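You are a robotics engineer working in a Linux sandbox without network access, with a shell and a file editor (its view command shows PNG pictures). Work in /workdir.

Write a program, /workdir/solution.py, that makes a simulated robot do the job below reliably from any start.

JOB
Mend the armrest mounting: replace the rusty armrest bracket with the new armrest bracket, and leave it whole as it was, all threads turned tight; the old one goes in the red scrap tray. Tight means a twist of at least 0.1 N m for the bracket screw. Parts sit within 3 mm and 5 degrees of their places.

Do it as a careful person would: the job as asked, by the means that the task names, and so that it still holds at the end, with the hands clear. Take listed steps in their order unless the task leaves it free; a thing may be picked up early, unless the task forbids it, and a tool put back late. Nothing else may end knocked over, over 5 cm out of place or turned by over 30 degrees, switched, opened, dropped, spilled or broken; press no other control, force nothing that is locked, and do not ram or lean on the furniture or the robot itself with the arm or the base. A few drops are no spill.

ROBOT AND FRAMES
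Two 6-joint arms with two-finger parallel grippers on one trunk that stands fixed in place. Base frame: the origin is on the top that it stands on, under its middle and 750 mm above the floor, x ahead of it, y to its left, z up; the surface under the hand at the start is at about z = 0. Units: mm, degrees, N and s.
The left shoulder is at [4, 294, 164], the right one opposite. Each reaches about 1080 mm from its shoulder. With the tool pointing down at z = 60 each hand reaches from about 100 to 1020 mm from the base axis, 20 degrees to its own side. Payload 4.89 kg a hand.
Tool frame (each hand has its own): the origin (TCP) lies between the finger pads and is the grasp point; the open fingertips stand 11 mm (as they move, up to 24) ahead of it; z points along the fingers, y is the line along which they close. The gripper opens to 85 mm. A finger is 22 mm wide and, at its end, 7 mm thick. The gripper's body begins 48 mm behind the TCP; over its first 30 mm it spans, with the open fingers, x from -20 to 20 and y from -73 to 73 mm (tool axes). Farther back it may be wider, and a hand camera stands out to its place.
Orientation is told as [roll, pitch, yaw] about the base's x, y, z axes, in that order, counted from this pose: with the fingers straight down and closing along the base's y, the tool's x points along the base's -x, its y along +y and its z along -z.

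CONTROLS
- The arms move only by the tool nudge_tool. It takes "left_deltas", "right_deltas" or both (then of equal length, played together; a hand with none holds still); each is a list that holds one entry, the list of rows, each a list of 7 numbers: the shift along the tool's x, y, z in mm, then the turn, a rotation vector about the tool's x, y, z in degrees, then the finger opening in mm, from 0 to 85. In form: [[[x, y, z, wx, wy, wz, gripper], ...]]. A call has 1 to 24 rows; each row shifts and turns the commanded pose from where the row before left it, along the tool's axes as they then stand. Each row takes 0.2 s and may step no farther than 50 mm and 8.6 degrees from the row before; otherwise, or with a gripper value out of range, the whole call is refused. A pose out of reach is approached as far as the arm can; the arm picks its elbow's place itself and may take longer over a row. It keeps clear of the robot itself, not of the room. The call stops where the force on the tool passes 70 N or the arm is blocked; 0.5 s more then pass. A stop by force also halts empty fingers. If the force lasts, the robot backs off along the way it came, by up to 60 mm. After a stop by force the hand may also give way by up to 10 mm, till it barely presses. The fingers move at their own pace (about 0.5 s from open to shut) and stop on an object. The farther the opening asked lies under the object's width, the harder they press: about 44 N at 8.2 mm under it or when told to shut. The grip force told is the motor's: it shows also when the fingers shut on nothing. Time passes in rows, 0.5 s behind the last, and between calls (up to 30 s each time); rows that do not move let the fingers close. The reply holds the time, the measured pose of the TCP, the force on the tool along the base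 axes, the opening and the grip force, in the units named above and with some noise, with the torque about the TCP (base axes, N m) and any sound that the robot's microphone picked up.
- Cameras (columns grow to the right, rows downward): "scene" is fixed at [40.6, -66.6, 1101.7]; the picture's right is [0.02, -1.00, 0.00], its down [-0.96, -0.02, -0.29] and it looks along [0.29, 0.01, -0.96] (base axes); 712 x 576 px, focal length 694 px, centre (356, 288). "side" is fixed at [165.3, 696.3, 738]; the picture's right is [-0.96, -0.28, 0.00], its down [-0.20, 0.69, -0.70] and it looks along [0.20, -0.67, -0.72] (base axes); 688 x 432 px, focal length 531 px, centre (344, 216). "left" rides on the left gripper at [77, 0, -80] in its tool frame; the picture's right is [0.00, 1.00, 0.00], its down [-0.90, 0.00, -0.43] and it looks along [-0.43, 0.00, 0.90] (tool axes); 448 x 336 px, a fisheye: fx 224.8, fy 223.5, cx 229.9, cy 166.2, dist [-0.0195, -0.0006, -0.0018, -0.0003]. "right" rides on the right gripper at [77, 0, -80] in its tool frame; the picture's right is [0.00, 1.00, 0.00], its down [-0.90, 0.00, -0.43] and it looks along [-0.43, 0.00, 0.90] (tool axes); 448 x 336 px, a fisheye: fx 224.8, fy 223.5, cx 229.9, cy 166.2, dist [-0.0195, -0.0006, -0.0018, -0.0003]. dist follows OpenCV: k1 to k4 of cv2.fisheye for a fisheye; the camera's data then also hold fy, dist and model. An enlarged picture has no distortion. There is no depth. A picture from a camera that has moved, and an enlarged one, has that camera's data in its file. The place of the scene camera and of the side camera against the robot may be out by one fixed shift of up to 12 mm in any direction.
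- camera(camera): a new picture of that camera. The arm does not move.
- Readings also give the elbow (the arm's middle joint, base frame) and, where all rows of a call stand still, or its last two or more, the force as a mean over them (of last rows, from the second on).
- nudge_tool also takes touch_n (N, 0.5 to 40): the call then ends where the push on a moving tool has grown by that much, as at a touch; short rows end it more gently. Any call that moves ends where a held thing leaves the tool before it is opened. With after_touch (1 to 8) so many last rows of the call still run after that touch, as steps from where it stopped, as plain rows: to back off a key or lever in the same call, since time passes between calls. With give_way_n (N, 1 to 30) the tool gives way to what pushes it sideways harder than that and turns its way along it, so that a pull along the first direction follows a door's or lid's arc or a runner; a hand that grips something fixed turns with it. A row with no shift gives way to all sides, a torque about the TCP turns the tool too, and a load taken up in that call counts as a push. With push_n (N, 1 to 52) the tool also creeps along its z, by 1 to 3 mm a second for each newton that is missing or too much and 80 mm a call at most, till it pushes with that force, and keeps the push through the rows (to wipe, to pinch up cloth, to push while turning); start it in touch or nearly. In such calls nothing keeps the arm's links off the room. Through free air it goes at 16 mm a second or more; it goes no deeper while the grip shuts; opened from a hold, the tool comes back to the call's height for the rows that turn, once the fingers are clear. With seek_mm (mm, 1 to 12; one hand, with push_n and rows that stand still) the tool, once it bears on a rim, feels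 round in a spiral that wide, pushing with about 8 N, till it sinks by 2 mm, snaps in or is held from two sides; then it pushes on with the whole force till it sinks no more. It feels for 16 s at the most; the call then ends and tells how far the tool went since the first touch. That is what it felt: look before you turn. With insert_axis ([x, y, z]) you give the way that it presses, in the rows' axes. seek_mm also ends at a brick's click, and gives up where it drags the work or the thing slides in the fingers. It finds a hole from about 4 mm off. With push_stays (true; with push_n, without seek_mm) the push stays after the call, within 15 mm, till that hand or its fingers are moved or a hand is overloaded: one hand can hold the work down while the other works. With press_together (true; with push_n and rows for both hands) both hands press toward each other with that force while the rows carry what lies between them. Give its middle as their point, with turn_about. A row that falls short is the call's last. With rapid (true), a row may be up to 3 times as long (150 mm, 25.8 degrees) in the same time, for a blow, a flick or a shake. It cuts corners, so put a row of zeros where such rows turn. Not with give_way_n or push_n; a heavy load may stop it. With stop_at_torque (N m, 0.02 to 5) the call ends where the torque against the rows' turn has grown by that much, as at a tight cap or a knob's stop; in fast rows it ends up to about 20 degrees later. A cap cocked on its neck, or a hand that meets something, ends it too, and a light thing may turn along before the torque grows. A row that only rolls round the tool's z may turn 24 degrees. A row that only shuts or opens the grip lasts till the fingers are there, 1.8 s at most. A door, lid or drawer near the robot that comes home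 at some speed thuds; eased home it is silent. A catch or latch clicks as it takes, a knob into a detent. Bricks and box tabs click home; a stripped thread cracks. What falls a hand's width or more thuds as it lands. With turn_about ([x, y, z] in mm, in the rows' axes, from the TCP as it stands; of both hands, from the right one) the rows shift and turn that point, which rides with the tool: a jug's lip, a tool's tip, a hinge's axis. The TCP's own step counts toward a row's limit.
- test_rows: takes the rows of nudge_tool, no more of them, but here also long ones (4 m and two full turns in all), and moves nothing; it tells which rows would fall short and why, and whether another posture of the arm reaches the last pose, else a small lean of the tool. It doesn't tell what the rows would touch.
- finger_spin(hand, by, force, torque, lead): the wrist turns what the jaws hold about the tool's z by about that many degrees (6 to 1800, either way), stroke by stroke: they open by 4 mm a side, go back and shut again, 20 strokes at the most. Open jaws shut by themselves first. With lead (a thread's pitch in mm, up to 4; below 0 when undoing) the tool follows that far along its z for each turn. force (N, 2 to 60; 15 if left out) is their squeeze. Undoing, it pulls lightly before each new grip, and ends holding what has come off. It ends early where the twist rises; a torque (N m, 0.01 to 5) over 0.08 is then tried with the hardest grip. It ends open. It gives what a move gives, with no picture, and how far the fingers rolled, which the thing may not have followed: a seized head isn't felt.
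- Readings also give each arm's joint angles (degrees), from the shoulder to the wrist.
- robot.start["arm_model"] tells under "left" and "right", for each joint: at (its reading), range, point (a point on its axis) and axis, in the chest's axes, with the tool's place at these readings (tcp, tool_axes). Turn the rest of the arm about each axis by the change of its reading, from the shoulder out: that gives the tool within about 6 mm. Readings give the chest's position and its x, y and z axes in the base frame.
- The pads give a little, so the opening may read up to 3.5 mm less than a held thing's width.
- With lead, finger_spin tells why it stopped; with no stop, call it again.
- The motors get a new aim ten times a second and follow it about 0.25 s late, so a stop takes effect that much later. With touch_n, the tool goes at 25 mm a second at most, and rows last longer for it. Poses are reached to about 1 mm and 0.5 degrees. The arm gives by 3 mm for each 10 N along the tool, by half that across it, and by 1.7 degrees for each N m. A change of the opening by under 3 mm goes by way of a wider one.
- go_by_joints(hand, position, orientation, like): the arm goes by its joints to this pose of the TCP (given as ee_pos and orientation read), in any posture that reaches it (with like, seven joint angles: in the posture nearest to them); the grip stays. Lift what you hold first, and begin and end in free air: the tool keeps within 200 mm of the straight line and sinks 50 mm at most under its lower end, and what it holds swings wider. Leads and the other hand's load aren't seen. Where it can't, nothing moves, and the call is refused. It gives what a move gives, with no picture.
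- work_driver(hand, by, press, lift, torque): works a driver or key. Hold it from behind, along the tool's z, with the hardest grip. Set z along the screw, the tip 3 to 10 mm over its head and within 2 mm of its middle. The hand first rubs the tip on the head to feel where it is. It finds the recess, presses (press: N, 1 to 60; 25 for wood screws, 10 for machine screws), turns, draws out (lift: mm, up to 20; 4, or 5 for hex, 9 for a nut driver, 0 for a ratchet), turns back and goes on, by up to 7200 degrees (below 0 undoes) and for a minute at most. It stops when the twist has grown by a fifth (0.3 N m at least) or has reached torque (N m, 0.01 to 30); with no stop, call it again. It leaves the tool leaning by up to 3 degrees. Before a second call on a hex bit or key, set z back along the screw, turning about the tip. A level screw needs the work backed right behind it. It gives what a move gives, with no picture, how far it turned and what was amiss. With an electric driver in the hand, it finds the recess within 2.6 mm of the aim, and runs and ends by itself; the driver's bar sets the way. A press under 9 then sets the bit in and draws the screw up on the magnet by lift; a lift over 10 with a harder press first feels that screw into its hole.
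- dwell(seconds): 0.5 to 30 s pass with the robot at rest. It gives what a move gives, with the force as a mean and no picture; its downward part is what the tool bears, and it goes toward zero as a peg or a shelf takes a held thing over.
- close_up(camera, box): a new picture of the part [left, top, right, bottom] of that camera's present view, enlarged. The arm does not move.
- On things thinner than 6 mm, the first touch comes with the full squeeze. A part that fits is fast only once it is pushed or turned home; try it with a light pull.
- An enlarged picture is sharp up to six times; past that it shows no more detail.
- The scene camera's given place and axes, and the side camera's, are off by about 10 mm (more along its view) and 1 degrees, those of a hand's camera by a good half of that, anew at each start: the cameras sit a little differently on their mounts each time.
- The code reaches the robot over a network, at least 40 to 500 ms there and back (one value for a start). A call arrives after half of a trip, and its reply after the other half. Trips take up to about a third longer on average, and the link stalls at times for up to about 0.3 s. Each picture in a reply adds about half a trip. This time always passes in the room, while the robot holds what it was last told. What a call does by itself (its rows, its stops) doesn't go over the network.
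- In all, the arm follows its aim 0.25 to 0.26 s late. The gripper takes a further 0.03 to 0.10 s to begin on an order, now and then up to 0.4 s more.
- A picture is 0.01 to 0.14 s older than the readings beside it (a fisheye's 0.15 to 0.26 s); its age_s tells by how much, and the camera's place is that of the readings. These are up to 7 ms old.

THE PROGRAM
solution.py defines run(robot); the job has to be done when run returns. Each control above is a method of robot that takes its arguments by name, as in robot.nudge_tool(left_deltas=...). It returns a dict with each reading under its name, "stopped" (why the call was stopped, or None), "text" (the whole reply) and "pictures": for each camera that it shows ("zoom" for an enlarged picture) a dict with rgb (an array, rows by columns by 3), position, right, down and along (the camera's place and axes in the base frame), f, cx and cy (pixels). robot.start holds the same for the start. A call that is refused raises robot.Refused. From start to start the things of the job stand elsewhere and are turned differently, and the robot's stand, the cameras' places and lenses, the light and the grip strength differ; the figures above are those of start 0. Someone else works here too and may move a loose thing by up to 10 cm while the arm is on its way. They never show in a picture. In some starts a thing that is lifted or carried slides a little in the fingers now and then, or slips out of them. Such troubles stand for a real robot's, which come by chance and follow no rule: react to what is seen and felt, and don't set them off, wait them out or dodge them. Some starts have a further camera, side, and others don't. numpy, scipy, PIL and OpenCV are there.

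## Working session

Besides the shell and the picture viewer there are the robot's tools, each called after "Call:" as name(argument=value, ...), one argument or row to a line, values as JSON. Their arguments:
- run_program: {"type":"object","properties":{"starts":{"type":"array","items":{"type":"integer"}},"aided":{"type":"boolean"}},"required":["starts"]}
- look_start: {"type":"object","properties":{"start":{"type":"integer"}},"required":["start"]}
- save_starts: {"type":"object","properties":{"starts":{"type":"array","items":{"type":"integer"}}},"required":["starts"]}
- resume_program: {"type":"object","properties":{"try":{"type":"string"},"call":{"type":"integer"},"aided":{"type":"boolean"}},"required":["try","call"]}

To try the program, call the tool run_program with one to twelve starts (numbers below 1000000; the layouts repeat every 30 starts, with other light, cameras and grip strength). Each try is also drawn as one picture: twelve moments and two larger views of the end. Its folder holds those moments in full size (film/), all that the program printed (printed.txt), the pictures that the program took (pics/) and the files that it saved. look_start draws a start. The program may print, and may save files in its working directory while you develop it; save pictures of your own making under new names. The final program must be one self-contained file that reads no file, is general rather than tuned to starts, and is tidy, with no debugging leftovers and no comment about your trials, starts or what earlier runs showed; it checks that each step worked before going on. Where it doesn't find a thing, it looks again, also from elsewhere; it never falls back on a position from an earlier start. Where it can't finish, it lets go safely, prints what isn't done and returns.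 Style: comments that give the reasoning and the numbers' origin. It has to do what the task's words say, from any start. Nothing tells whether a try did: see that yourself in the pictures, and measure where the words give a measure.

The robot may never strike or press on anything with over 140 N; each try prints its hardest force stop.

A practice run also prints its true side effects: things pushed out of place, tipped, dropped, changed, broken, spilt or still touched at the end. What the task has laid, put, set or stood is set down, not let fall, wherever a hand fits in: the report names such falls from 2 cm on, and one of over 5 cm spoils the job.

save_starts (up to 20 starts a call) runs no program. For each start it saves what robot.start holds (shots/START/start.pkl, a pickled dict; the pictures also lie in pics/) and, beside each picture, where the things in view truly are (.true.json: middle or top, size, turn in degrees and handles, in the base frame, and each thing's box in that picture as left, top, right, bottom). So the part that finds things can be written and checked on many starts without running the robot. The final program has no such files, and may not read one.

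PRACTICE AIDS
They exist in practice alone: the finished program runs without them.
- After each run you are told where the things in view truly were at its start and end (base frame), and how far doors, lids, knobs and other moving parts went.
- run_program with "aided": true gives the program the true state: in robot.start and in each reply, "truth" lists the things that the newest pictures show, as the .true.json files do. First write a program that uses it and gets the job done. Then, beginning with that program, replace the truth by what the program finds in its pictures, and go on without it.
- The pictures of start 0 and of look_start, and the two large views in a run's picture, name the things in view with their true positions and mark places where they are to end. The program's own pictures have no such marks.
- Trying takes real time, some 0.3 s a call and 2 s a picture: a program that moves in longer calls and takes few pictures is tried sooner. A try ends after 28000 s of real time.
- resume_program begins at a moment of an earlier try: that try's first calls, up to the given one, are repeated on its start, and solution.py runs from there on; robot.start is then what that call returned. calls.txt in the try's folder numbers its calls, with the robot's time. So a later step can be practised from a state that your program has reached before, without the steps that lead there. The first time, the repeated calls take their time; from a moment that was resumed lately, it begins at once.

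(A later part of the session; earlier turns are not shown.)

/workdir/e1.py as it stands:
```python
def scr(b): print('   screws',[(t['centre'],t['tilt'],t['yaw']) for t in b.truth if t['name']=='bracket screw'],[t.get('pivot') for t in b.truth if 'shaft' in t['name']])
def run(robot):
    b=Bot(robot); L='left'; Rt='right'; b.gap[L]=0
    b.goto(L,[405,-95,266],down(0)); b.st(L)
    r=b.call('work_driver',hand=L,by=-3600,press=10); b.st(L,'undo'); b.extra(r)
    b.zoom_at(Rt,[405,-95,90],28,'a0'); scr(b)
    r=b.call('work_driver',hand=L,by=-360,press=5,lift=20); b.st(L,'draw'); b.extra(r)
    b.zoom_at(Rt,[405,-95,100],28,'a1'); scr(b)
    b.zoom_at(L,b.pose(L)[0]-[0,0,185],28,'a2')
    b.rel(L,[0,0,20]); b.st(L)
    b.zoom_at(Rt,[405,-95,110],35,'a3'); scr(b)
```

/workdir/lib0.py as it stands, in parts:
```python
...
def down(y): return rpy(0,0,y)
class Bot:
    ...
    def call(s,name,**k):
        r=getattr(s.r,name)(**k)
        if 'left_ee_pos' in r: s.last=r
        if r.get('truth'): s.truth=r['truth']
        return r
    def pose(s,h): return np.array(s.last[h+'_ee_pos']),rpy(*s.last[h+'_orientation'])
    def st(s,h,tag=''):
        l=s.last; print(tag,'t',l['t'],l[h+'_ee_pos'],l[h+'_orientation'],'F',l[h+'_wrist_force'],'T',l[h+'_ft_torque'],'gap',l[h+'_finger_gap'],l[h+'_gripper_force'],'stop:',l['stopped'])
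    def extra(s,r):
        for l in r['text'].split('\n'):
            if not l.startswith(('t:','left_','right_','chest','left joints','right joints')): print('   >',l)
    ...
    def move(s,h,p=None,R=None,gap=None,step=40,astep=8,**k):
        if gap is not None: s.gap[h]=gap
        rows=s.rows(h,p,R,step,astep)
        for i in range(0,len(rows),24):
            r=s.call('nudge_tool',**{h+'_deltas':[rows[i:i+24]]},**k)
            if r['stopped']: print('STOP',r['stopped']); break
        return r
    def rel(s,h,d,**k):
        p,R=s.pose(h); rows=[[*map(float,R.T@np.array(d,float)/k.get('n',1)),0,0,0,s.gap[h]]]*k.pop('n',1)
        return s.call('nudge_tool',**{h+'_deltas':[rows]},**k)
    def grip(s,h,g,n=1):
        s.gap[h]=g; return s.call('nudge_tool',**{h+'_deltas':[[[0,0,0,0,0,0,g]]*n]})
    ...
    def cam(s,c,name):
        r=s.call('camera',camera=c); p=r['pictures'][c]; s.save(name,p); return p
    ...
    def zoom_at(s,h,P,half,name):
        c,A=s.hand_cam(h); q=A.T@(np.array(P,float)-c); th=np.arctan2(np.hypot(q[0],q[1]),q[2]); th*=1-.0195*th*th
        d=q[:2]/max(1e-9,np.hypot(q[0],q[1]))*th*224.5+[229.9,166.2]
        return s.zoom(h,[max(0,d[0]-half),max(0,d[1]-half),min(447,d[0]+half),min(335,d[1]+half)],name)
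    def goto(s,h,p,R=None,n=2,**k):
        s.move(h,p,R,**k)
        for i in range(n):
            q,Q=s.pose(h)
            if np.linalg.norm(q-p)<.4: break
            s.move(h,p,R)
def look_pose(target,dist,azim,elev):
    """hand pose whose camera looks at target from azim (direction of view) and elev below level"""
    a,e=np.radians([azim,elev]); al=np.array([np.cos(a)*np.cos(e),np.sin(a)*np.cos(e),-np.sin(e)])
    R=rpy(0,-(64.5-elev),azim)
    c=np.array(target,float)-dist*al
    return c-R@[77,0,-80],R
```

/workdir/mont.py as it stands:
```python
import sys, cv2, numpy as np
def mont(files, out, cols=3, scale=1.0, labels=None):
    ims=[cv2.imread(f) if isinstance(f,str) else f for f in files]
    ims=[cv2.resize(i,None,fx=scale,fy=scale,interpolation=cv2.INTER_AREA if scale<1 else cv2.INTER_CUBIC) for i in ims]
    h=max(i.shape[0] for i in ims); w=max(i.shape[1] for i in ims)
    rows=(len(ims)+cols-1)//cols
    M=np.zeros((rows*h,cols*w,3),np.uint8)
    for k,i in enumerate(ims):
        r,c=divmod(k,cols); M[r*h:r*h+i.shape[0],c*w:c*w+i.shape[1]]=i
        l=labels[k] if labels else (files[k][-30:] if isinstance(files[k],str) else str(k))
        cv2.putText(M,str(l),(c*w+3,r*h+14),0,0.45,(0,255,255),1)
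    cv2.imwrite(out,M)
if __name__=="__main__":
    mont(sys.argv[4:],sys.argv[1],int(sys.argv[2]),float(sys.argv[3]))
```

Call:
resume_program(
  try="runs/006_start0",
  call=31,
  aided=true,
)

```text
start 0: the program crashed; ended at 46 s after 4 calls; force stops 0; side effects: ts drivers power is still touched; picture: runs/007_start0/film.png
truly, at the start (base frame, mm): armrest bracket middle [304.0, 89.0, 37.0], turned -105.0 degrees; armrest bracket middle [405.0, -430.0, 79.0], turned 90.0 degrees; screw cover middle [405.0, -95.0, 84.0], turned -90.0 degrees; screw cover middle [405.0, -405.0, 84.0], turned -90.0 degrees; rusty armrest bracket middle [405.0, -70.0, 79.0], turned -90.0 degrees; scrap top [243.0, 256.0, 4.0], turned -90.0 degrees; typist seat middle [405.0, -250.0, 43.0], turned -90.0 degrees; seat leaflet middle [628.0, 211.0, 133.0], turned -91.0 degrees; screw block middle [465.0, 90.0, 6.0], turned -90.0 degrees; bracket rest middle [304.0, 89.0, 14.0], turned -105.0 degrees; electric cross screwdriver middle [263.0, 429.0, 159.0], turned 15.0 degrees; cross screwdriver middle [344.0, 450.0, 101.0], turned 15.0 degrees; red scrap tray middle [243.0, 256.0, 13.0], turned -90.0 degrees
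truly, at the end (base frame, mm): armrest bracket middle [304.0, 89.0, 37.0], turned -105.0 degrees; armrest bracket middle [405.0, -430.0, 79.0], turned 90.0 degrees; bracket screw middle [339.0, -95.0, 72.0], turned -90.0 degrees; bracket screw middle [405.0, -95.0, 72.0], turned -90.0 degrees; bracket screw middle [471.0, -95.0, 72.0], turned -90.0 degrees; screw cover middle [472.0, -249.0, 79.0], turned -90.0 degrees; screw cover middle [405.0, -405.0, 84.0], turned -90.0 degrees; rusty armrest bracket middle [405.0, -70.0, 79.0], turned -90.0 degrees; scrap top [243.0, 256.0, 4.0], turned -90.0 degrees; electric cross screwdriver middle [406.0, -95.0, 236.0], turned 0.0 degrees; way bar (green end pushed in: it drives in; red: o middle [406.0, -90.0, 186.0], slid to -5.0 (shut -5.0, open 5.0); electric cross screwdriver shaft middle [406.0, -96.0, 133.0], turned to -0.1 degrees (shut 0.0, open 360.0); typist seat middle [405.0, -250.0, 43.0], turned -90.0 degrees; screw block middle [465.0, 90.0, 6.0], turned -90.0 degrees; bracket rest middle [304.0, 89.0, 14.0], turned -105.0 degrees; seat leaflet middle [628.0, 211.0, 133.0], turned -91.0 degrees
truly, parts that move: way bar (green end pushed in: it drives in; red: o slides from -5 (shut) to 5 (open) mm: -5 at the start, -5 to -5 on the way, -5 at the end; electric cross screwdriver shaft turns from 0 (shut) to 360 (open) degrees: 0 at the start, -0.1 to 0 on the way, -0.1 at the end
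 t 46.3 [405.0, -95.1, 265.7] [0.0, 0.0, -0.4] F [-0.4, 0.2, -4.1] T [-0.04, -0.03, 0.03] gap 46.8 41.9 stop: None
Traceback (most recent call last):
  File "solution.py", line 76, in run
    r=b.call('work_driver',hand=L,by=-3600,press=10); b.st(L,'undo'); b.extra(r)
  File "solution.py", line 13, in call
    r=getattr(s.r,name)(**k)
Refused: null is not a number from 0 to 20
```

```bash
cd /workdir; sed -i 's/by=-3600,press=10)/by=-3600,press=10,lift=4)/' e1.py; cat lib0.py e1.py > solution.py
```

```text
(no output)
```

Call:
resume_program(
  try="runs/006_start0",
  call=31,
  aided=true,
)

```text
start 0: the program ran to its end; ended at 226 s after 10 calls; force stops 0; side effects: ts drivers power is still touched; picture: runs/008_start0/film.png
truly, at the start (base frame, mm): armrest bracket middle [304.0, 89.0, 37.0], turned -105.0 degrees; armrest bracket middle [405.0, -430.0, 79.0], turned 90.0 degrees; screw cover middle [405.0, -95.0, 84.0], turned -90.0 degrees; screw cover middle [405.0, -405.0, 84.0], turned -90.0 degrees; rusty armrest bracket middle [405.0, -70.0, 79.0], turned -90.0 degrees; scrap top [243.0, 256.0, 4.0], turned -90.0 degrees; typist seat middle [405.0, -250.0, 43.0], turned -90.0 degrees; seat leaflet middle [628.0, 211.0, 133.0], turned -91.0 degrees; screw block middle [465.0, 90.0, 6.0], turned -90.0 degrees; bracket rest middle [304.0, 89.0, 14.0], turned -105.0 degrees; electric cross screwdriver middle [263.0, 429.0, 159.0], turned 15.0 degrees; cross screwdriver middle [344.0, 450.0, 101.0], turned 15.0 degrees; red scrap tray middle [243.0, 256.0, 13.0], turned -90.0 degrees
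truly, at the end (base frame, mm): armrest bracket middle [304.0, 89.0, 37.0], turned -105.0 degrees; armrest bracket middle [405.0, -430.0, 79.0], turned 90.0 degrees; bracket screw middle [339.0, -95.0, 72.0], turned -90.0 degrees; bracket screw middle [405.0, -95.0, 78.0], turned -122.0 degrees; bracket screw middle [471.0, -95.0, 72.0], turned -90.0 degrees; screw cover middle [472.0, -249.0, 79.0], turned -90.0 degrees; screw cover middle [405.0, -405.0, 84.0], turned -90.0 degrees; rusty armrest bracket middle [405.0, -70.0, 79.0], turned -90.0 degrees; scrap top [243.0, 256.0, 4.0], turned -90.0 degrees; electric cross screwdriver middle [404.0, -95.0, 256.0], turned 66.0 degrees; way bar (green end pushed in: it drives in; red: o middle [400.0, -93.0, 206.0], slid to -5.0 (shut -5.0, open 5.0); electric cross screwdriver shaft middle [405.0, -95.0, 152.0], turned to 11423.4 degrees (shut 0.0, open 360.0); typist seat middle [405.0, -250.0, 43.0], turned -90.0 degrees; screw block middle [465.0, 90.0, 6.0], turned -90.0 degrees; bracket rest middle [304.0, 89.0, 14.0], turned -105.0 degrees; seat leaflet middle [628.0, 211.0, 133.0], turned -91.0 degrees
truly, parts that move: way bar (green end pushed in: it drives in; red: o slides from -5 (shut) to 5 (open) mm: -5 at the start, -5 to -5 on the way, -5 at the end; electric cross screwdriver shaft turns from 0 (shut) to 360 (open) degrees: -0.1 at the start, -0.1 to 11423.4 on the way, 11423.4 at the end
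 t 46.3 [405.0, -95.1, 265.7] [0.0, 0.0, -0.4] F [-0.4, 0.2, -4.1] T [-0.04, -0.03, 0.03] gap 46.8 41.9 stop: None
undo t 130.0 [404.3, -93.4, 265.5] [-0.1, 0.1, -0.5] F [-0.7, -0.2, -3.1] T [-0.05, 0.05, 0.01] gap 46.4 40.8 stop: it comes no further out
   > turned: 0.0
   > stopped: it comes no further out
   screws [([339.0, -95.0, 72.0], 0, -90.0), ([405.0, -94.0, 78.0], 0, -6.0)] [[405.0, -94.0, 83.0]]
draw t 224.2 [403.3, -95.5, 266.0] [-0.3, -0.1, 65.6] F [-0.1, 0.1, -3.5] T [0.01, 0.02, -0.02] gap 46.4 40.1 stop: the bit has found no recess
   > turned: 0.0
   > stopped: the bit has found no recess
   screws [([339.0, -95.0, 72.0], 0, -90.0), ([405.0, -95.0, 78.0], 0, -122.0)] [[405.0, -95.0, 83.0]]
 t 225.3 [403.2, -95.5, 286.2] [-0.3, 0.0, 65.6] F [-0.3, -0.6, -3.1] T [-0.02, -0.01, 0.01] gap 46.4 39.3 stop: None
   screws [([339.0, -95.0, 72.0], 0, -90.0), ([405.0, -95.0, 78.0], 0, -122.0)] [[405.0, -95.0, 103.0]]
```

```bash
cd /workdir/runs/008_start0; python3 ../../mont.py ../../v/a.png 4 1.0 a0.png a1.png a2.png a3.png; cat calls.txt | tail -12
```

```text
30 42.6 s nudge_tool
31 43.9 s nudge_tool
32 44.7 s nudge_tool
33 45.5 s nudge_tool
34 46.3 s nudge_tool
35 130.0 s work_driver
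36 130.1 s close_up
37 224.2 s work_driver
38 224.3 s close_up
39 224.5 s close_up
40 225.3 s nudge_tool
41 225.4 s close_up
```

View /workdir/v/a.png

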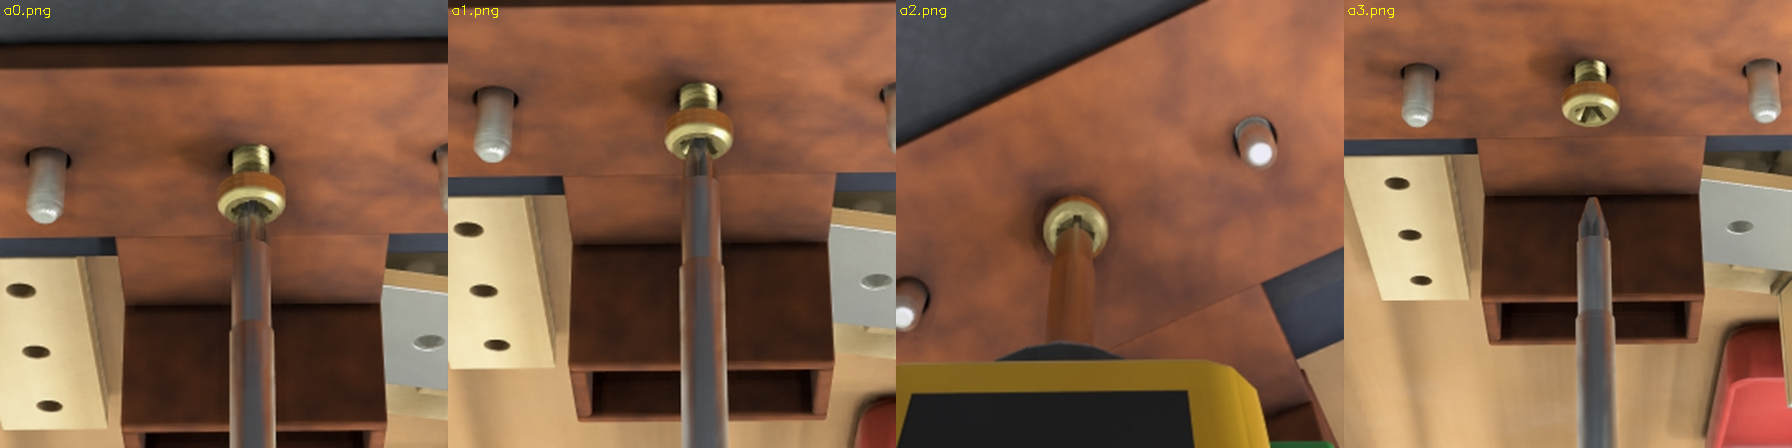

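```bash
cd /workdir; cat > e1.py <<'E'
def scr(b): print('   screws',[(t['centre'],t['tilt'],t['yaw']) for t in b.truth if t['name']=='bracket screw'],[t.get('pivot') for t in b.truth if 'shaft' in t['name']])
def run(robot):
    b=Bot(robot); L='left'; Rt='right'; b.gap[L]=0
    b.st(L)
    p,R=b.pose(L)
    b.move(L,p+[0,0,10],step=1); b.st(L)
    b.zoom_at(Rt,[405,-95,90],28,'a0'); scr(b)
    if max(t['centre'][2] for t in b.truth if t['name']=='bracket screw')<81:
        r=b.call('work_driver',hand=L,by=-360,press=5,lift=20); b.st(L,'draw'); b.extra(r)
    b.zoom_at(Rt,[405,-95,100],28,'a1'); scr(b)
    b.rel(L,[0,0,20]); b.st(L)
    b.zoom_at(L,b.pose(L)[0]-[0,0,185],28,'a2')
    b.zoom_at(Rt,[405,-95,110],35,'a3'); scr(b)
E
cat lib0.py e1.py > solution.py
```

```text
(no output)
```

Call:
resume_program(
  try="runs/008_start0",
  call=35,
  aided=true,
)

```text
start 0: the program ran to its end; ended at 228 s after 7 calls; force stops 0; side effects: ts drivers power is still touched; picture: runs/009_start0/film.png
truly, at the start (base frame, mm): armrest bracket middle [304.0, 89.0, 37.0], turned -105.0 degrees; armrest bracket middle [405.0, -430.0, 79.0], turned 90.0 degrees; screw cover middle [405.0, -95.0, 84.0], turned -90.0 degrees; screw cover middle [405.0, -405.0, 84.0], turned -90.0 degrees; rusty armrest bracket middle [405.0, -70.0, 79.0], turned -90.0 degrees; scrap top [243.0, 256.0, 4.0], turned -90.0 degrees; typist seat middle [405.0, -250.0, 43.0], turned -90.0 degrees; seat leaflet middle [628.0, 211.0, 133.0], turned -91.0 degrees; screw block middle [465.0, 90.0, 6.0], turned -90.0 degrees; bracket rest middle [304.0, 89.0, 14.0], turned -105.0 degrees; electric cross screwdriver middle [263.0, 429.0, 159.0], turned 15.0 degrees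; cross screwdriver middle [344.0, 450.0, 101.0], turned 15.0 degrees; red scrap tray middle [243.0, 256.0, 13.0], turned -90.0 degrees
truly, at the end (base frame, mm): armrest bracket middle [304.0, 89.0, 37.0], turned -105.0 degrees; armrest bracket middle [405.0, -430.0, 79.0], turned 90.0 degrees; bracket screw middle [339.0, -95.0, 72.0], turned -90.0 degrees; bracket screw middle [405.0, -95.0, 78.0], turned -166.0 degrees; bracket screw middle [471.0, -95.0, 72.0], turned -90.0 degrees; screw cover middle [472.0, -249.0, 79.0], turned -90.0 degrees; screw cover middle [405.0, -405.0, 84.0], turned -90.0 degrees; rusty armrest bracket middle [405.0, -70.0, 79.0], turned -90.0 degrees; scrap top [243.0, 256.0, 4.0], turned -90.0 degrees; electric cross screwdriver middle [405.0, -95.0, 256.0], turned 66.0 degrees; way bar (green end pushed in: it drives in; red: o middle [400.0, -94.0, 206.0], slid to -5.0 (shut -5.0, open 5.0); electric cross screwdriver shaft middle [405.0, -96.0, 152.0], turned to 11378.3 degrees (shut 0.0, open 360.0); typist seat middle [405.0, -250.0, 43.0], turned -90.0 degrees; screw block middle [465.0, 90.0, 6.0], turned -90.0 degrees; bracket rest middle [304.0, 89.0, 14.0], turned -105.0 degrees; seat leaflet middle [628.0, 211.0, 133.0], turned -91.0 degrees
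truly, parts that move: way bar (green end pushed in: it drives in; red: o slides from -5 (shut) to 5 (open) mm: -5 at the start, -5 to -5 on the way, -5 at the end; electric cross screwdriver shaft turns from 0 (shut) to 360 (open) degrees: -0.1 at the start, -0.1 to 11378.3 on the way, 11378.3 at the end
 t 130.0 [404.5, -93.3, 265.4] [-0.1, 0.1, -0.5] F [-0.7, 0.2, -3.3] T [0.0, 0.03, 0.02] gap 46.5 40.6 stop: it comes no further out
 t 132.6 [405.6, -93.0, 275.2] [-0.1, 0.1, -0.5] F [-0.1, -0.1, -3.2] T [0.01, 0.0, 0.01] gap 46.5 40.9 stop: None
   screws [([339.0, -95.0, 72.0], 0, -90.0), ([405.0, -94.0, 78.0], 0, -1.0)] [[406.0, -94.0, 93.0]]
draw t 226.9 [405.9, -95.1, 267.0] [0.1, 0.4, 65.5] F [0.2, 0.3, -3.5] T [0.02, 0.01, 0.01] gap 45.9 39.4 stop: the bit has found no recess
   > turned: 0.0
   > stopped: the bit has found no recess
   screws [([339.0, -95.0, 72.0], 0, -90.0), ([405.0, -95.0, 78.0], 0, -166.0)] [[405.0, -95.0, 84.0]]
 t 227.9 [404.9, -96.0, 286.5] [0.2, 0.4, 65.5] F [0.6, 0.1, -3.5] T [0.02, 0.0, 0.01] gap 45.9 38.9 stop: None
   screws [([339.0, -95.0, 72.0], 0, -90.0), ([405.0, -95.0, 78.0], 0, -166.0)] [[404.0, -97.0, 103.0]]
```

```bash
cd /workdir; cat > e1.py <<'E'
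def scr(b):
    b.zoom_at('right',[405,-95,90],28,'a%d'%b.n); b.n+=1
    print('   screws',[(t['centre'],t['tilt'],t['yaw']) for t in b.truth if t['name']=='bracket screw' and abs(t['centre'][0]-405)<20],[(t.get('pivot'),t['now']) for t in b.truth if 'shaft' in t['name']])
def run(robot):
    b=Bot(robot); L='left'; Rt='right'; b.gap[L]=0
    b.st(L); scr(b)
    p,R=b.pose(L)
    b.move(L,p+[0,0,-4],step=.5,touch_n=3); b.st(L); scr(b)
    for k in range(3):
        r=b.call('nudge_tool',left_deltas=[[[0,0,0,0,0,-8,0]]*6],push_n=3); b.st(L); scr(b)
    p,R=b.pose(L)
    b.move(L,p+[0,0,10],step=.5); b.st(L); scr(b)
E
cat lib0.py e1.py > solution.py
```

```text
(no output)
```

Call:
resume_program(
  try="runs/008_start0",
  call=35,
  aided=true,
)

```text
start 0: the program ran to its end; ended at 143 s after 11 calls; force stops 0; side effects: ts drivers power is still touched; picture: runs/010_start0/film.png
truly, at the start (base frame, mm): armrest bracket middle [304.0, 89.0, 37.0], turned -105.0 degrees; armrest bracket middle [405.0, -430.0, 79.0], turned 90.0 degrees; screw cover middle [405.0, -95.0, 84.0], turned -90.0 degrees; screw cover middle [405.0, -405.0, 84.0], turned -90.0 degrees; rusty armrest bracket middle [405.0, -70.0, 79.0], turned -90.0 degrees; scrap top [243.0, 256.0, 4.0], turned -90.0 degrees; typist seat middle [405.0, -250.0, 43.0], turned -90.0 degrees; seat leaflet middle [628.0, 211.0, 133.0], turned -91.0 degrees; screw block middle [465.0, 90.0, 6.0], turned -90.0 degrees; bracket rest middle [304.0, 89.0, 14.0], turned -105.0 degrees; electric cross screwdriver middle [263.0, 429.0, 159.0], turned 15.0 degrees; cross screwdriver middle [344.0, 450.0, 101.0], turned 15.0 degrees; red scrap tray middle [243.0, 256.0, 13.0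], turned -90.0 degrees
truly, at the end (base frame, mm): armrest bracket middle [304.0, 89.0, 37.0], turned -105.0 degrees; armrest bracket middle [405.0, -430.0, 79.0], turned 90.0 degrees; bracket screw middle [339.0, -95.0, 72.0], turned -90.0 degrees; bracket screw middle [405.0, -95.0, 78.0], turned 142.0 degrees; bracket screw middle [471.0, -95.0, 72.0], turned -90.0 degrees; screw cover middle [472.0, -249.0, 79.0], turned -90.0 degrees; screw cover middle [405.0, -405.0, 84.0], turned -90.0 degrees; rusty armrest bracket middle [405.0, -70.0, 79.0], turned -90.0 degrees; scrap top [243.0, 256.0, 4.0], turned -90.0 degrees; electric cross screwdriver middle [405.0, -93.0, 244.0], turned 132.0 degrees; way bar (green end pushed in: it drives in; red: o middle [401.0, -96.0, 193.0], slid to -5.0 (shut -5.0, open 5.0); electric cross screwdriver shaft middle [405.0, -93.0, 140.0], turned to 10884.3 degrees (shut 0.0, open 360.0); typist seat middle [405.0, -250.0, 43.0], turned -90.0 degrees; screw block middle [465.0, 90.0, 6.0], turned -90.0 degrees; bracket rest middle [304.0, 89.0, 14.0], turned -105.0 degrees; seat leaflet middle [628.0, 211.0, 133.0], turned -91.0 degrees
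truly, parts that move: way bar (green end pushed in: it drives in; red: o slides from -5 (shut) to 5 (open) mm: -5 at the start, -5 to -5 on the way, -5 at the end; electric cross screwdriver shaft turns from 0 (shut) to 360 (open) degrees: -0.1 at the start, -0.1 to 10884.3 on the way, 10884.3 at the end
 t 130.0 [404.5, -93.3, 265.4] [-0.1, 0.1, -0.5] F [-0.7, 0.2, -3.3] T [0.0, 0.03, 0.02] gap 46.5 40.6 stop: it comes no further out
   screws [([405.0, -94.0, 78.0], 0, -6.0)] [([405.0, -94.0, 83.0], 10884.3)]
STOP stopped in row 5 (left hand): the force on the tool changed by as much as was asked; the commanded pose now lies on the row's line, as far along as the tool got
 t 131.7 [404.7, -92.8, 264.7] [-0.3, 0.1, -0.5] F [-0.1, -0.7, -2.5] T [-0.07, 0.0, 0.02] gap 46.5 41.9 stop: stopped in row 5 (left hand): the force on the tool changed by as much as was asked; the commanded pose now lies on the row's line, as far along as the tool got
   screws [([405.0, -94.0, 78.0], 0, -6.0)] [([405.0, -94.0, 82.0], 10884.3)]
 t 133.7 [405.0, -93.4, 264.6] [0.0, 0.4, 47.3] F [0.4, -1.0, 0.0] T [-0.24, 0.06, 0.0] gap 46.5 40.1 stop: None
   screws [([405.0, -94.0, 78.0], 0, 41.0)] [([405.0, -94.0, 82.0], 10884.3)]
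 t 135.6 [404.8, -92.8, 264.6] [0.1, 0.7, 95.7] F [0.0, -2.2, -1.5] T [-0.37, 0.01, -0.03] gap 46.5 40.7 stop: None
   screws [([405.0, -94.0, 78.0], 0, 90.0)] [([405.0, -94.0, 82.0], 10884.3)]
 t 137.4 [405.0, -93.3, 264.6] [0.3, 0.5, 132.1] F [0.4, -2.5, -0.6] T [-0.34, -0.07, 0.0] gap 46.5 40.8 stop: None
   screws [([405.0, -94.0, 78.0], 0, 126.0)] [([405.0, -94.0, 82.0], 10884.3)]
 t 142.9 [405.4, -93.6, 273.3] [0.2, -0.1, 131.9] F [-0.6, 0.4, -2.1] T [0.04, 0.02, -0.02] gap 46.5 40.9 stop: None
   screws [([405.0, -95.0, 78.0], 0, 142.0)] [([405.0, -93.0, 91.0], 10884.3)]
```

```bash
cd /workdir/runs/010_start0; python3 ../../mont.py ../../v/a.png 6 0.7 a?.png
```

```text
(no output)
```

View /workdir/v/a.png

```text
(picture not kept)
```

```bash
cd /workdir; cat > e1.py <<'E'
def scr(b,h,P):
    b.zoom_at(h,P,35,'a%d'%b.n); b.n+=1
    print('   screws',[(t['centre'],t['tilt'],t['yaw']) for t in b.truth if t['name']=='bracket screw'],[(t.get('pivot'),t['now']) for t in b.truth if 'shaft' in t['name']])
def run(robot):
    b=Bot(robot); L='left'; Rt='right'; b.gap[L]=0
    p,R=b.pose(L)
    b.move(L,p+[0,0,60],step=20); b.move(L,[400,330,400],down(0))
    b.move(Rt,[405,-150,220],down(0),gap=25); b.goto(Rt,[405,-95,125],down(0)); scr(b,Rt,[405,-95,85])
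    b.move(Rt,[405,-95,101.5],down(0),step=5,touch_n=5); b.st(Rt)
    b.grip(Rt,0); b.st(Rt,'grip'); scr(b,Rt,[405,-95,85])
    for i in range(4): b.rel(Rt,[0,0,1.5]); b.st(Rt)
    b.move(Rt,[405,-95,150],down(0),step=10); scr(b,Rt,[405,-95,130])
    b.move(Rt,[465,90,150],down(0),step=25); b.goto(Rt,[465,90,50],down(0),step=20); b.st(Rt); scr(b,Rt,[465,90,20])
    b.move(Rt,[465,90,30],down(0),step=2,touch_n=3); b.st(Rt); scr(b,Rt,[465,90,14])
    b.grip(Rt,25); b.rel(Rt,[0,0,30]); scr(b,Rt,[465,90,14])
E
cat lib0.py e1.py > solution.py
```

```text
(no output)
```

Call:
resume_program(
  try="runs/008_start0",
  call=35,
  aided=true,
)

```text
start 0: the program ran to its end; ended at 158 s after 26 calls; force stops 0; side effects: ts drivers power is still touched; picture: runs/011_start0/film.png
truly, at the start (base frame, mm): armrest bracket middle [304.0, 89.0, 37.0], turned -105.0 degrees; armrest bracket middle [405.0, -430.0, 79.0], turned 90.0 degrees; screw cover middle [405.0, -95.0, 84.0], turned -90.0 degrees; screw cover middle [405.0, -405.0, 84.0], turned -90.0 degrees; rusty armrest bracket middle [405.0, -70.0, 79.0], turned -90.0 degrees; scrap top [243.0, 256.0, 4.0], turned -90.0 degrees; typist seat middle [405.0, -250.0, 43.0], turned -90.0 degrees; seat leaflet middle [628.0, 211.0, 133.0], turned -91.0 degrees; screw block middle [465.0, 90.0, 6.0], turned -90.0 degrees; bracket rest middle [304.0, 89.0, 14.0], turned -105.0 degrees; electric cross screwdriver middle [263.0, 429.0, 159.0], turned 15.0 degrees; cross screwdriver middle [344.0, 450.0, 101.0], turned 15.0 degrees; red scrap tray middle [243.0, 256.0, 13.0], turned -90.0 degrees
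truly, at the end (base frame, mm): armrest bracket middle [304.0, 89.0, 37.0], turned -105.0 degrees; armrest bracket middle [405.0, -430.0, 79.0], turned 90.0 degrees; bracket screw middle [339.0, -95.0, 72.0], turned -90.0 degrees; bracket screw middle [465.0, 90.0, 12.0], turned -6.0 degrees; bracket screw middle [471.0, -95.0, 72.0], turned -90.0 degrees; screw cover middle [472.0, -249.0, 79.0], turned -90.0 degrees; screw cover middle [405.0, -405.0, 84.0], turned -90.0 degrees; rusty armrest bracket middle [405.0, -70.0, 79.0], turned -90.0 degrees; scrap top [243.0, 256.0, 4.0], turned -90.0 degrees; electric cross screwdriver middle [400.0, 328.0, 371.0], turned 0.0 degrees; screw block middle [465.0, 89.0, 6.0], turned -90.0 degrees; way bar (green end pushed in: it drives in; red: o middle [400.0, 333.0, 320.0], slid to -5.0 (shut -5.0, open 5.0); electric cross screwdriver shaft middle [400.0, 328.0, 267.0], turned to 10884.3 degrees (shut 0.0, open 360.0); bracket rest middle [304.0, 89.0, 14.0], turned -105.0 degrees; seat leaflet middle [628.0, 211.0, 133.0], turned -91.0 degrees; red scrap tray middle [243.0, 256.0, 13.0], turned -90.0 degrees
truly, parts that move: way bar (green end pushed in: it drives in; red: o slides from -5 (shut) to 5 (open) mm: -5 at the start, -5 to -5 on the way, -5 at the end; electric cross screwdriver shaft turns from 0 (shut) to 360 (open) degrees: -0.1 at the start, -0.1 to 10884.3 on the way, 10884.3 at the end
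   screws [([339.0, -95.0, 72.0], 0, -90.0), ([405.0, -94.0, 78.0], 0, -6.0)] [([400.0, 327.0, 218.0], 10884.3)]
 t 141.6 [404.7, -93.8, 102.0] [-0.3, -0.2, 0.1] F [0.2, 0.5, 1.5] T [-0.02, 0.01, 0.01] gap 25.2 0.0 stop: None
grip t 142.6 [404.7, -94.3, 101.9] [-0.3, -0.2, -0.4] F [-0.9, -0.5, 0.8] T [-0.03, -0.01, -0.02] gap 11.1 44.1 stop: None
   screws [([339.0, -95.0, 72.0], 0, -90.0), ([405.0, -94.0, 78.0], 0, -6.0)] [([400.0, 327.0, 218.0], 10884.3)]
 t 143.5 [404.7, -94.2, 103.3] [-0.4, -0.1, -0.4] F [-1.1, -2.8, 0.1] T [-0.04, -0.02, 0.03] gap 11.1 43.4 stop: None
 t 144.3 [406.0, -94.2, 104.6] [-0.3, -0.2, -0.4] F [1.1, -0.2, -0.1] T [-0.01, 0.03, 0.03] gap 11.1 43.3 stop: None
 t 145.2 [405.8, -94.4, 106.3] [-0.3, -0.2, -0.4] F [0.3, 0.1, -0.8] T [0.0, -0.03, 0.02] gap 11.1 43.4 stop: None
 t 146.0 [405.8, -94.3, 107.8] [-0.3, -0.2, -0.4] F [-0.5, 0.0, -0.2] T [-0.01, 0.02, -0.02] gap 11.1 44.4 stop: None
   screws [([339.0, -95.0, 72.0], 0, -90.0), ([405.0, -95.0, 125.0], 1, -6.0), ([471.0, -95.0, 72.0], 0, -90.0)] [([400.0, 327.0, 218.0], 10884.3)]
 t 153.2 [464.2, 89.4, 49.9] [0.2, 0.0, 0.1] F [-0.2, 0.2, -0.3] T [0.02, -0.01, -0.01] gap 11.1 43.8 stop: None
   screws [([339.0, -95.0, 72.0], 0, -90.0), ([464.0, 89.0, 26.0], 0, -6.0)] [([400.0, 327.0, 218.0], 10884.3)]
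STOP stopped in row 9 (right hand): the force on the tool changed by as much as was asked; the commanded pose now lies on the row's line, as far along as the tool got
 t 155.7 [464.6, 89.6, 36.4] [0.2, 0.0, 0.1] F [-0.1, -0.4, 0.6] T [0.04, -0.01, -0.01] gap 11.1 44.2 stop: stopped in row 9 (right hand): the force on the tool changed by as much as was asked; the commanded pose now lies on the row's line, as far along as the tool got
   screws [([339.0, -95.0, 72.0], 0, -90.0), ([465.0, 90.0, 12.0], 0, -6.0)] [([400.0, 327.0, 218.0], 10884.3)]
   screws [([339.0, -95.0, 72.0], 0, -90.0), ([465.0, 90.0, 12.0], 0, -6.0)] [([400.0, 327.0, 218.0], 10884.3)]
```

```bash
cd /workdir/runs/011_start0; head -12 printed.txt | cut -c1-220; python3 ../../mont.py ../../v/a.png 6 0.7 a?.png; tail -5 calls.txt
```

```text
   screws [([339.0, -95.0, 72.0], 0, -90.0), ([405.0, -94.0, 78.0], 0, -6.0)] [([400.0, 327.0, 218.0], 10884.3)]
 t 141.6 [404.7, -93.8, 102.0] [-0.3, -0.2, 0.1] F [0.2, 0.5, 1.5] T [-0.02, 0.01, 0.01] gap 25.2 0.0 stop: None
grip t 142.6 [404.7, -94.3, 101.9] [-0.3, -0.2, -0.4] F [-0.9, -0.5, 0.8] T [-0.03, -0.01, -0.02] gap 11.1 44.1 stop: None
   screws [([339.0, -95.0, 72.0], 0, -90.0), ([405.0, -94.0, 78.0], 0, -6.0)] [([400.0, 327.0, 218.0], 10884.3)]
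 t 143.5 [404.7, -94.2, 103.3] [-0.4, -0.1, -0.4] F [-1.1, -2.8, 0.1] T [-0.04, -0.02, 0.03] gap 11.1 43.4 stop: None
 t 144.3 [406.0, -94.2, 104.6] [-0.3, -0.2, -0.4] F [1.1, -0.2, -0.1] T [-0.01, 0.03, 0.03] gap 11.1 43.3 stop: None
 t 145.2 [405.8, -94.4, 106.3] [-0.3, -0.2, -0.4] F [0.3, 0.1, -0.8] T [0.0, -0.03, 0.02] gap 11.1 43.4 stop: None
 t 146.0 [405.8, -94.3, 107.8] [-0.3, -0.2, -0.4] F [-0.5, 0.0, -0.2] T [-0.01, 0.02, -0.02] gap 11.1 44.4 stop: None
   screws [([339.0, -95.0, 72.0], 0, -90.0), ([405.0, -95.0, 125.0], 1, -6.0), ([471.0, -95.0, 72.0], 0, -90.0)] [([400.0, 327.0, 218.0], 10884.3)]
 t 153.2 [464.2, 89.4, 49.9] [0.2, 0.0, 0.1] F [-0.2, 0.2, -0.3] T [0.02, -0.01, -0.01] gap 11.1 43.8 stop: None
   screws [([339.0, -95.0, 72.0], 0, -90.0), ([464.0, 89.0, 26.0], 0, -6.0)] [([400.0, 327.0, 218.0], 10884.3)]
STOP stopped in row 9 (right hand): the force on the tool changed by as much as was asked; the commanded pose now lies on the row's line, as far along as the tool got
57 155.7 s nudge_tool
58 155.8 s close_up
59 156.8 s nudge_tool
60 157.6 s nudge_tool
61 157.7 s close_up
```

View /workdir/v/a.png

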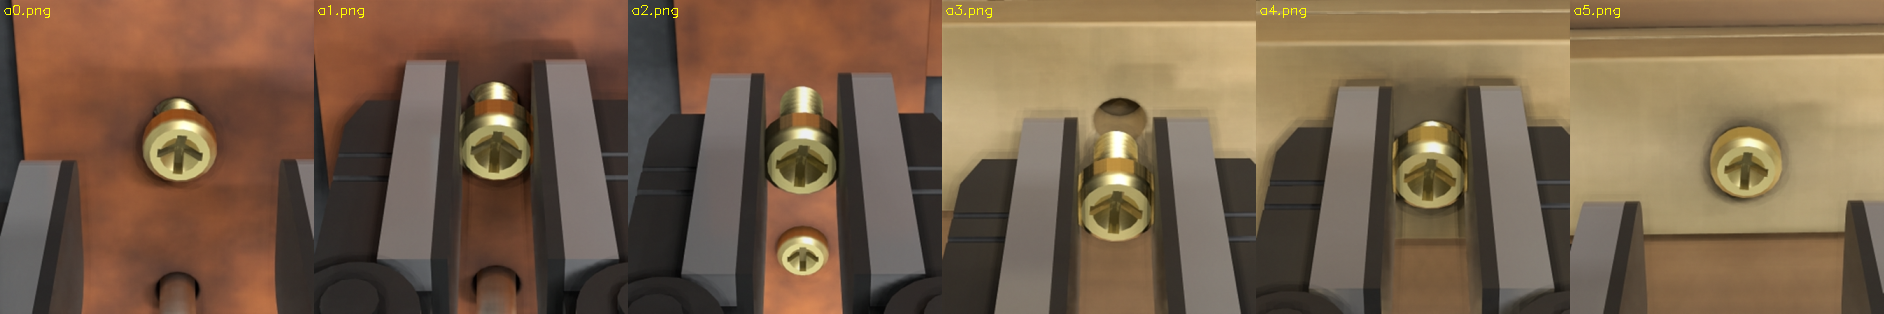

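```bash
cd /workdir; python3 - <<'E'
import pickle,numpy as np,cv2,json
for s in [0,1,3,15]:
    p=pickle.load(open(f'shots/{s}/start.pkl','rb'))['pictures']['scene']
    T=[t for t in json.load(open(f'shots/{s}/pics/000_scene.true.json'))['things'] if t['name']=='typist seat'][0]
    c=np.array(T['centre']); 
    xs,ys=np.meshgrid(np.arange(-170,170),np.arange(-100,100),indexing='ij')
    P=np.stack([xs+c[0],ys+c[1],0*xs+70],-1)-p['position']
    u=P@p['right']/(P@p['along'])*p['f']+p['cx']; v=P@p['down']/(P@p['along'])*p['f']+p['cy']
    o=cv2.remap(p['rgb'],u.astype('f4'),v.astype('f4'),1).mean(2)
    m=o>150; print(s,xs[m].min(),xs[m].max(),ys[m].min(),ys[m].max())
E
cat > e1.py <<'E'
def run(robot):
    b=Bot(robot); L='left'; Rt='right'
    T={}
    def upd():
        for t in b.truth:
            if 'centre' in t and (t['name']!='armrest bracket' or t['centre'][2]<60): T[t['name']]=t
    upd()
    def mv(p,R):
        b.move(L,p,R,step=50,astep=8.5); b.grip(L,85)
    b.move(Rt,[480,-560,400],down(0),step=50)
    mv([380,200,450],down(0)); b.cam(L,'s0'); upd(); b.cam('scene','s1'); upd()
    mv([380,400,450],down(0)); b.cam(L,'s2'); upd()
    c=np.array(T['typist seat']['centre']); lab=np.array([c[0]-105,c[1],70])
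    V=[(0,64.5,340,0),(0,64.5,190,0),(-80,64.5,200,50),(-80,85,200,-50),(0,45,220,60),(70,64.5,200,-50),(70,85,300,0)]
    for k,(az,el,d,side) in enumerate(V):
        p,R=look_pose(lab,d,az,el); p=p+R[:,1]*side
        mv(p,R); b.st(L); b.zoom_at(L,lab,13000/d+8,'c%d'%k)
    r=np.array(T['rusty armrest bracket']['centre'])
    mv([r[0]+40,r[1]-25,220],down(0)); b.zoom_at(L,r-[0,25,0],110,'cover')
    k=np.array(T['screw block']['centre']); mv([k[0],k[1],150],down(0)); b.zoom_at(L,k,70,'block')
    n=T['armrest bracket']; k=np.array(n['centre']); mv([k[0]+50,k[1],190],down(0)); b.zoom_at(L,k,110,'new'); 
    mv([k[0]+50,k[1],330],down(0))
    n=T['red scrap tray']; k=np.array(n['centre']); mv([k[0]+50,k[1],330],down(0)); b.cam(L,'tray'); upd()
    n=T['electric cross screwdriver']; k=np.array(n['centre']); mv([k[0]+30,k[1],310],down(n['yaw'])); b.zoom_at(L,k+[0,0,50],75,'driver')
    pickle.dump(T,open('T.pkl','wb'))
E
cat lib0.py e1.py > solution.py
```

```text
0 -161 162 -67 84
1 -170 142 -45 88
3 -150 -99 -37 53
15 -156 138 -61 68
```

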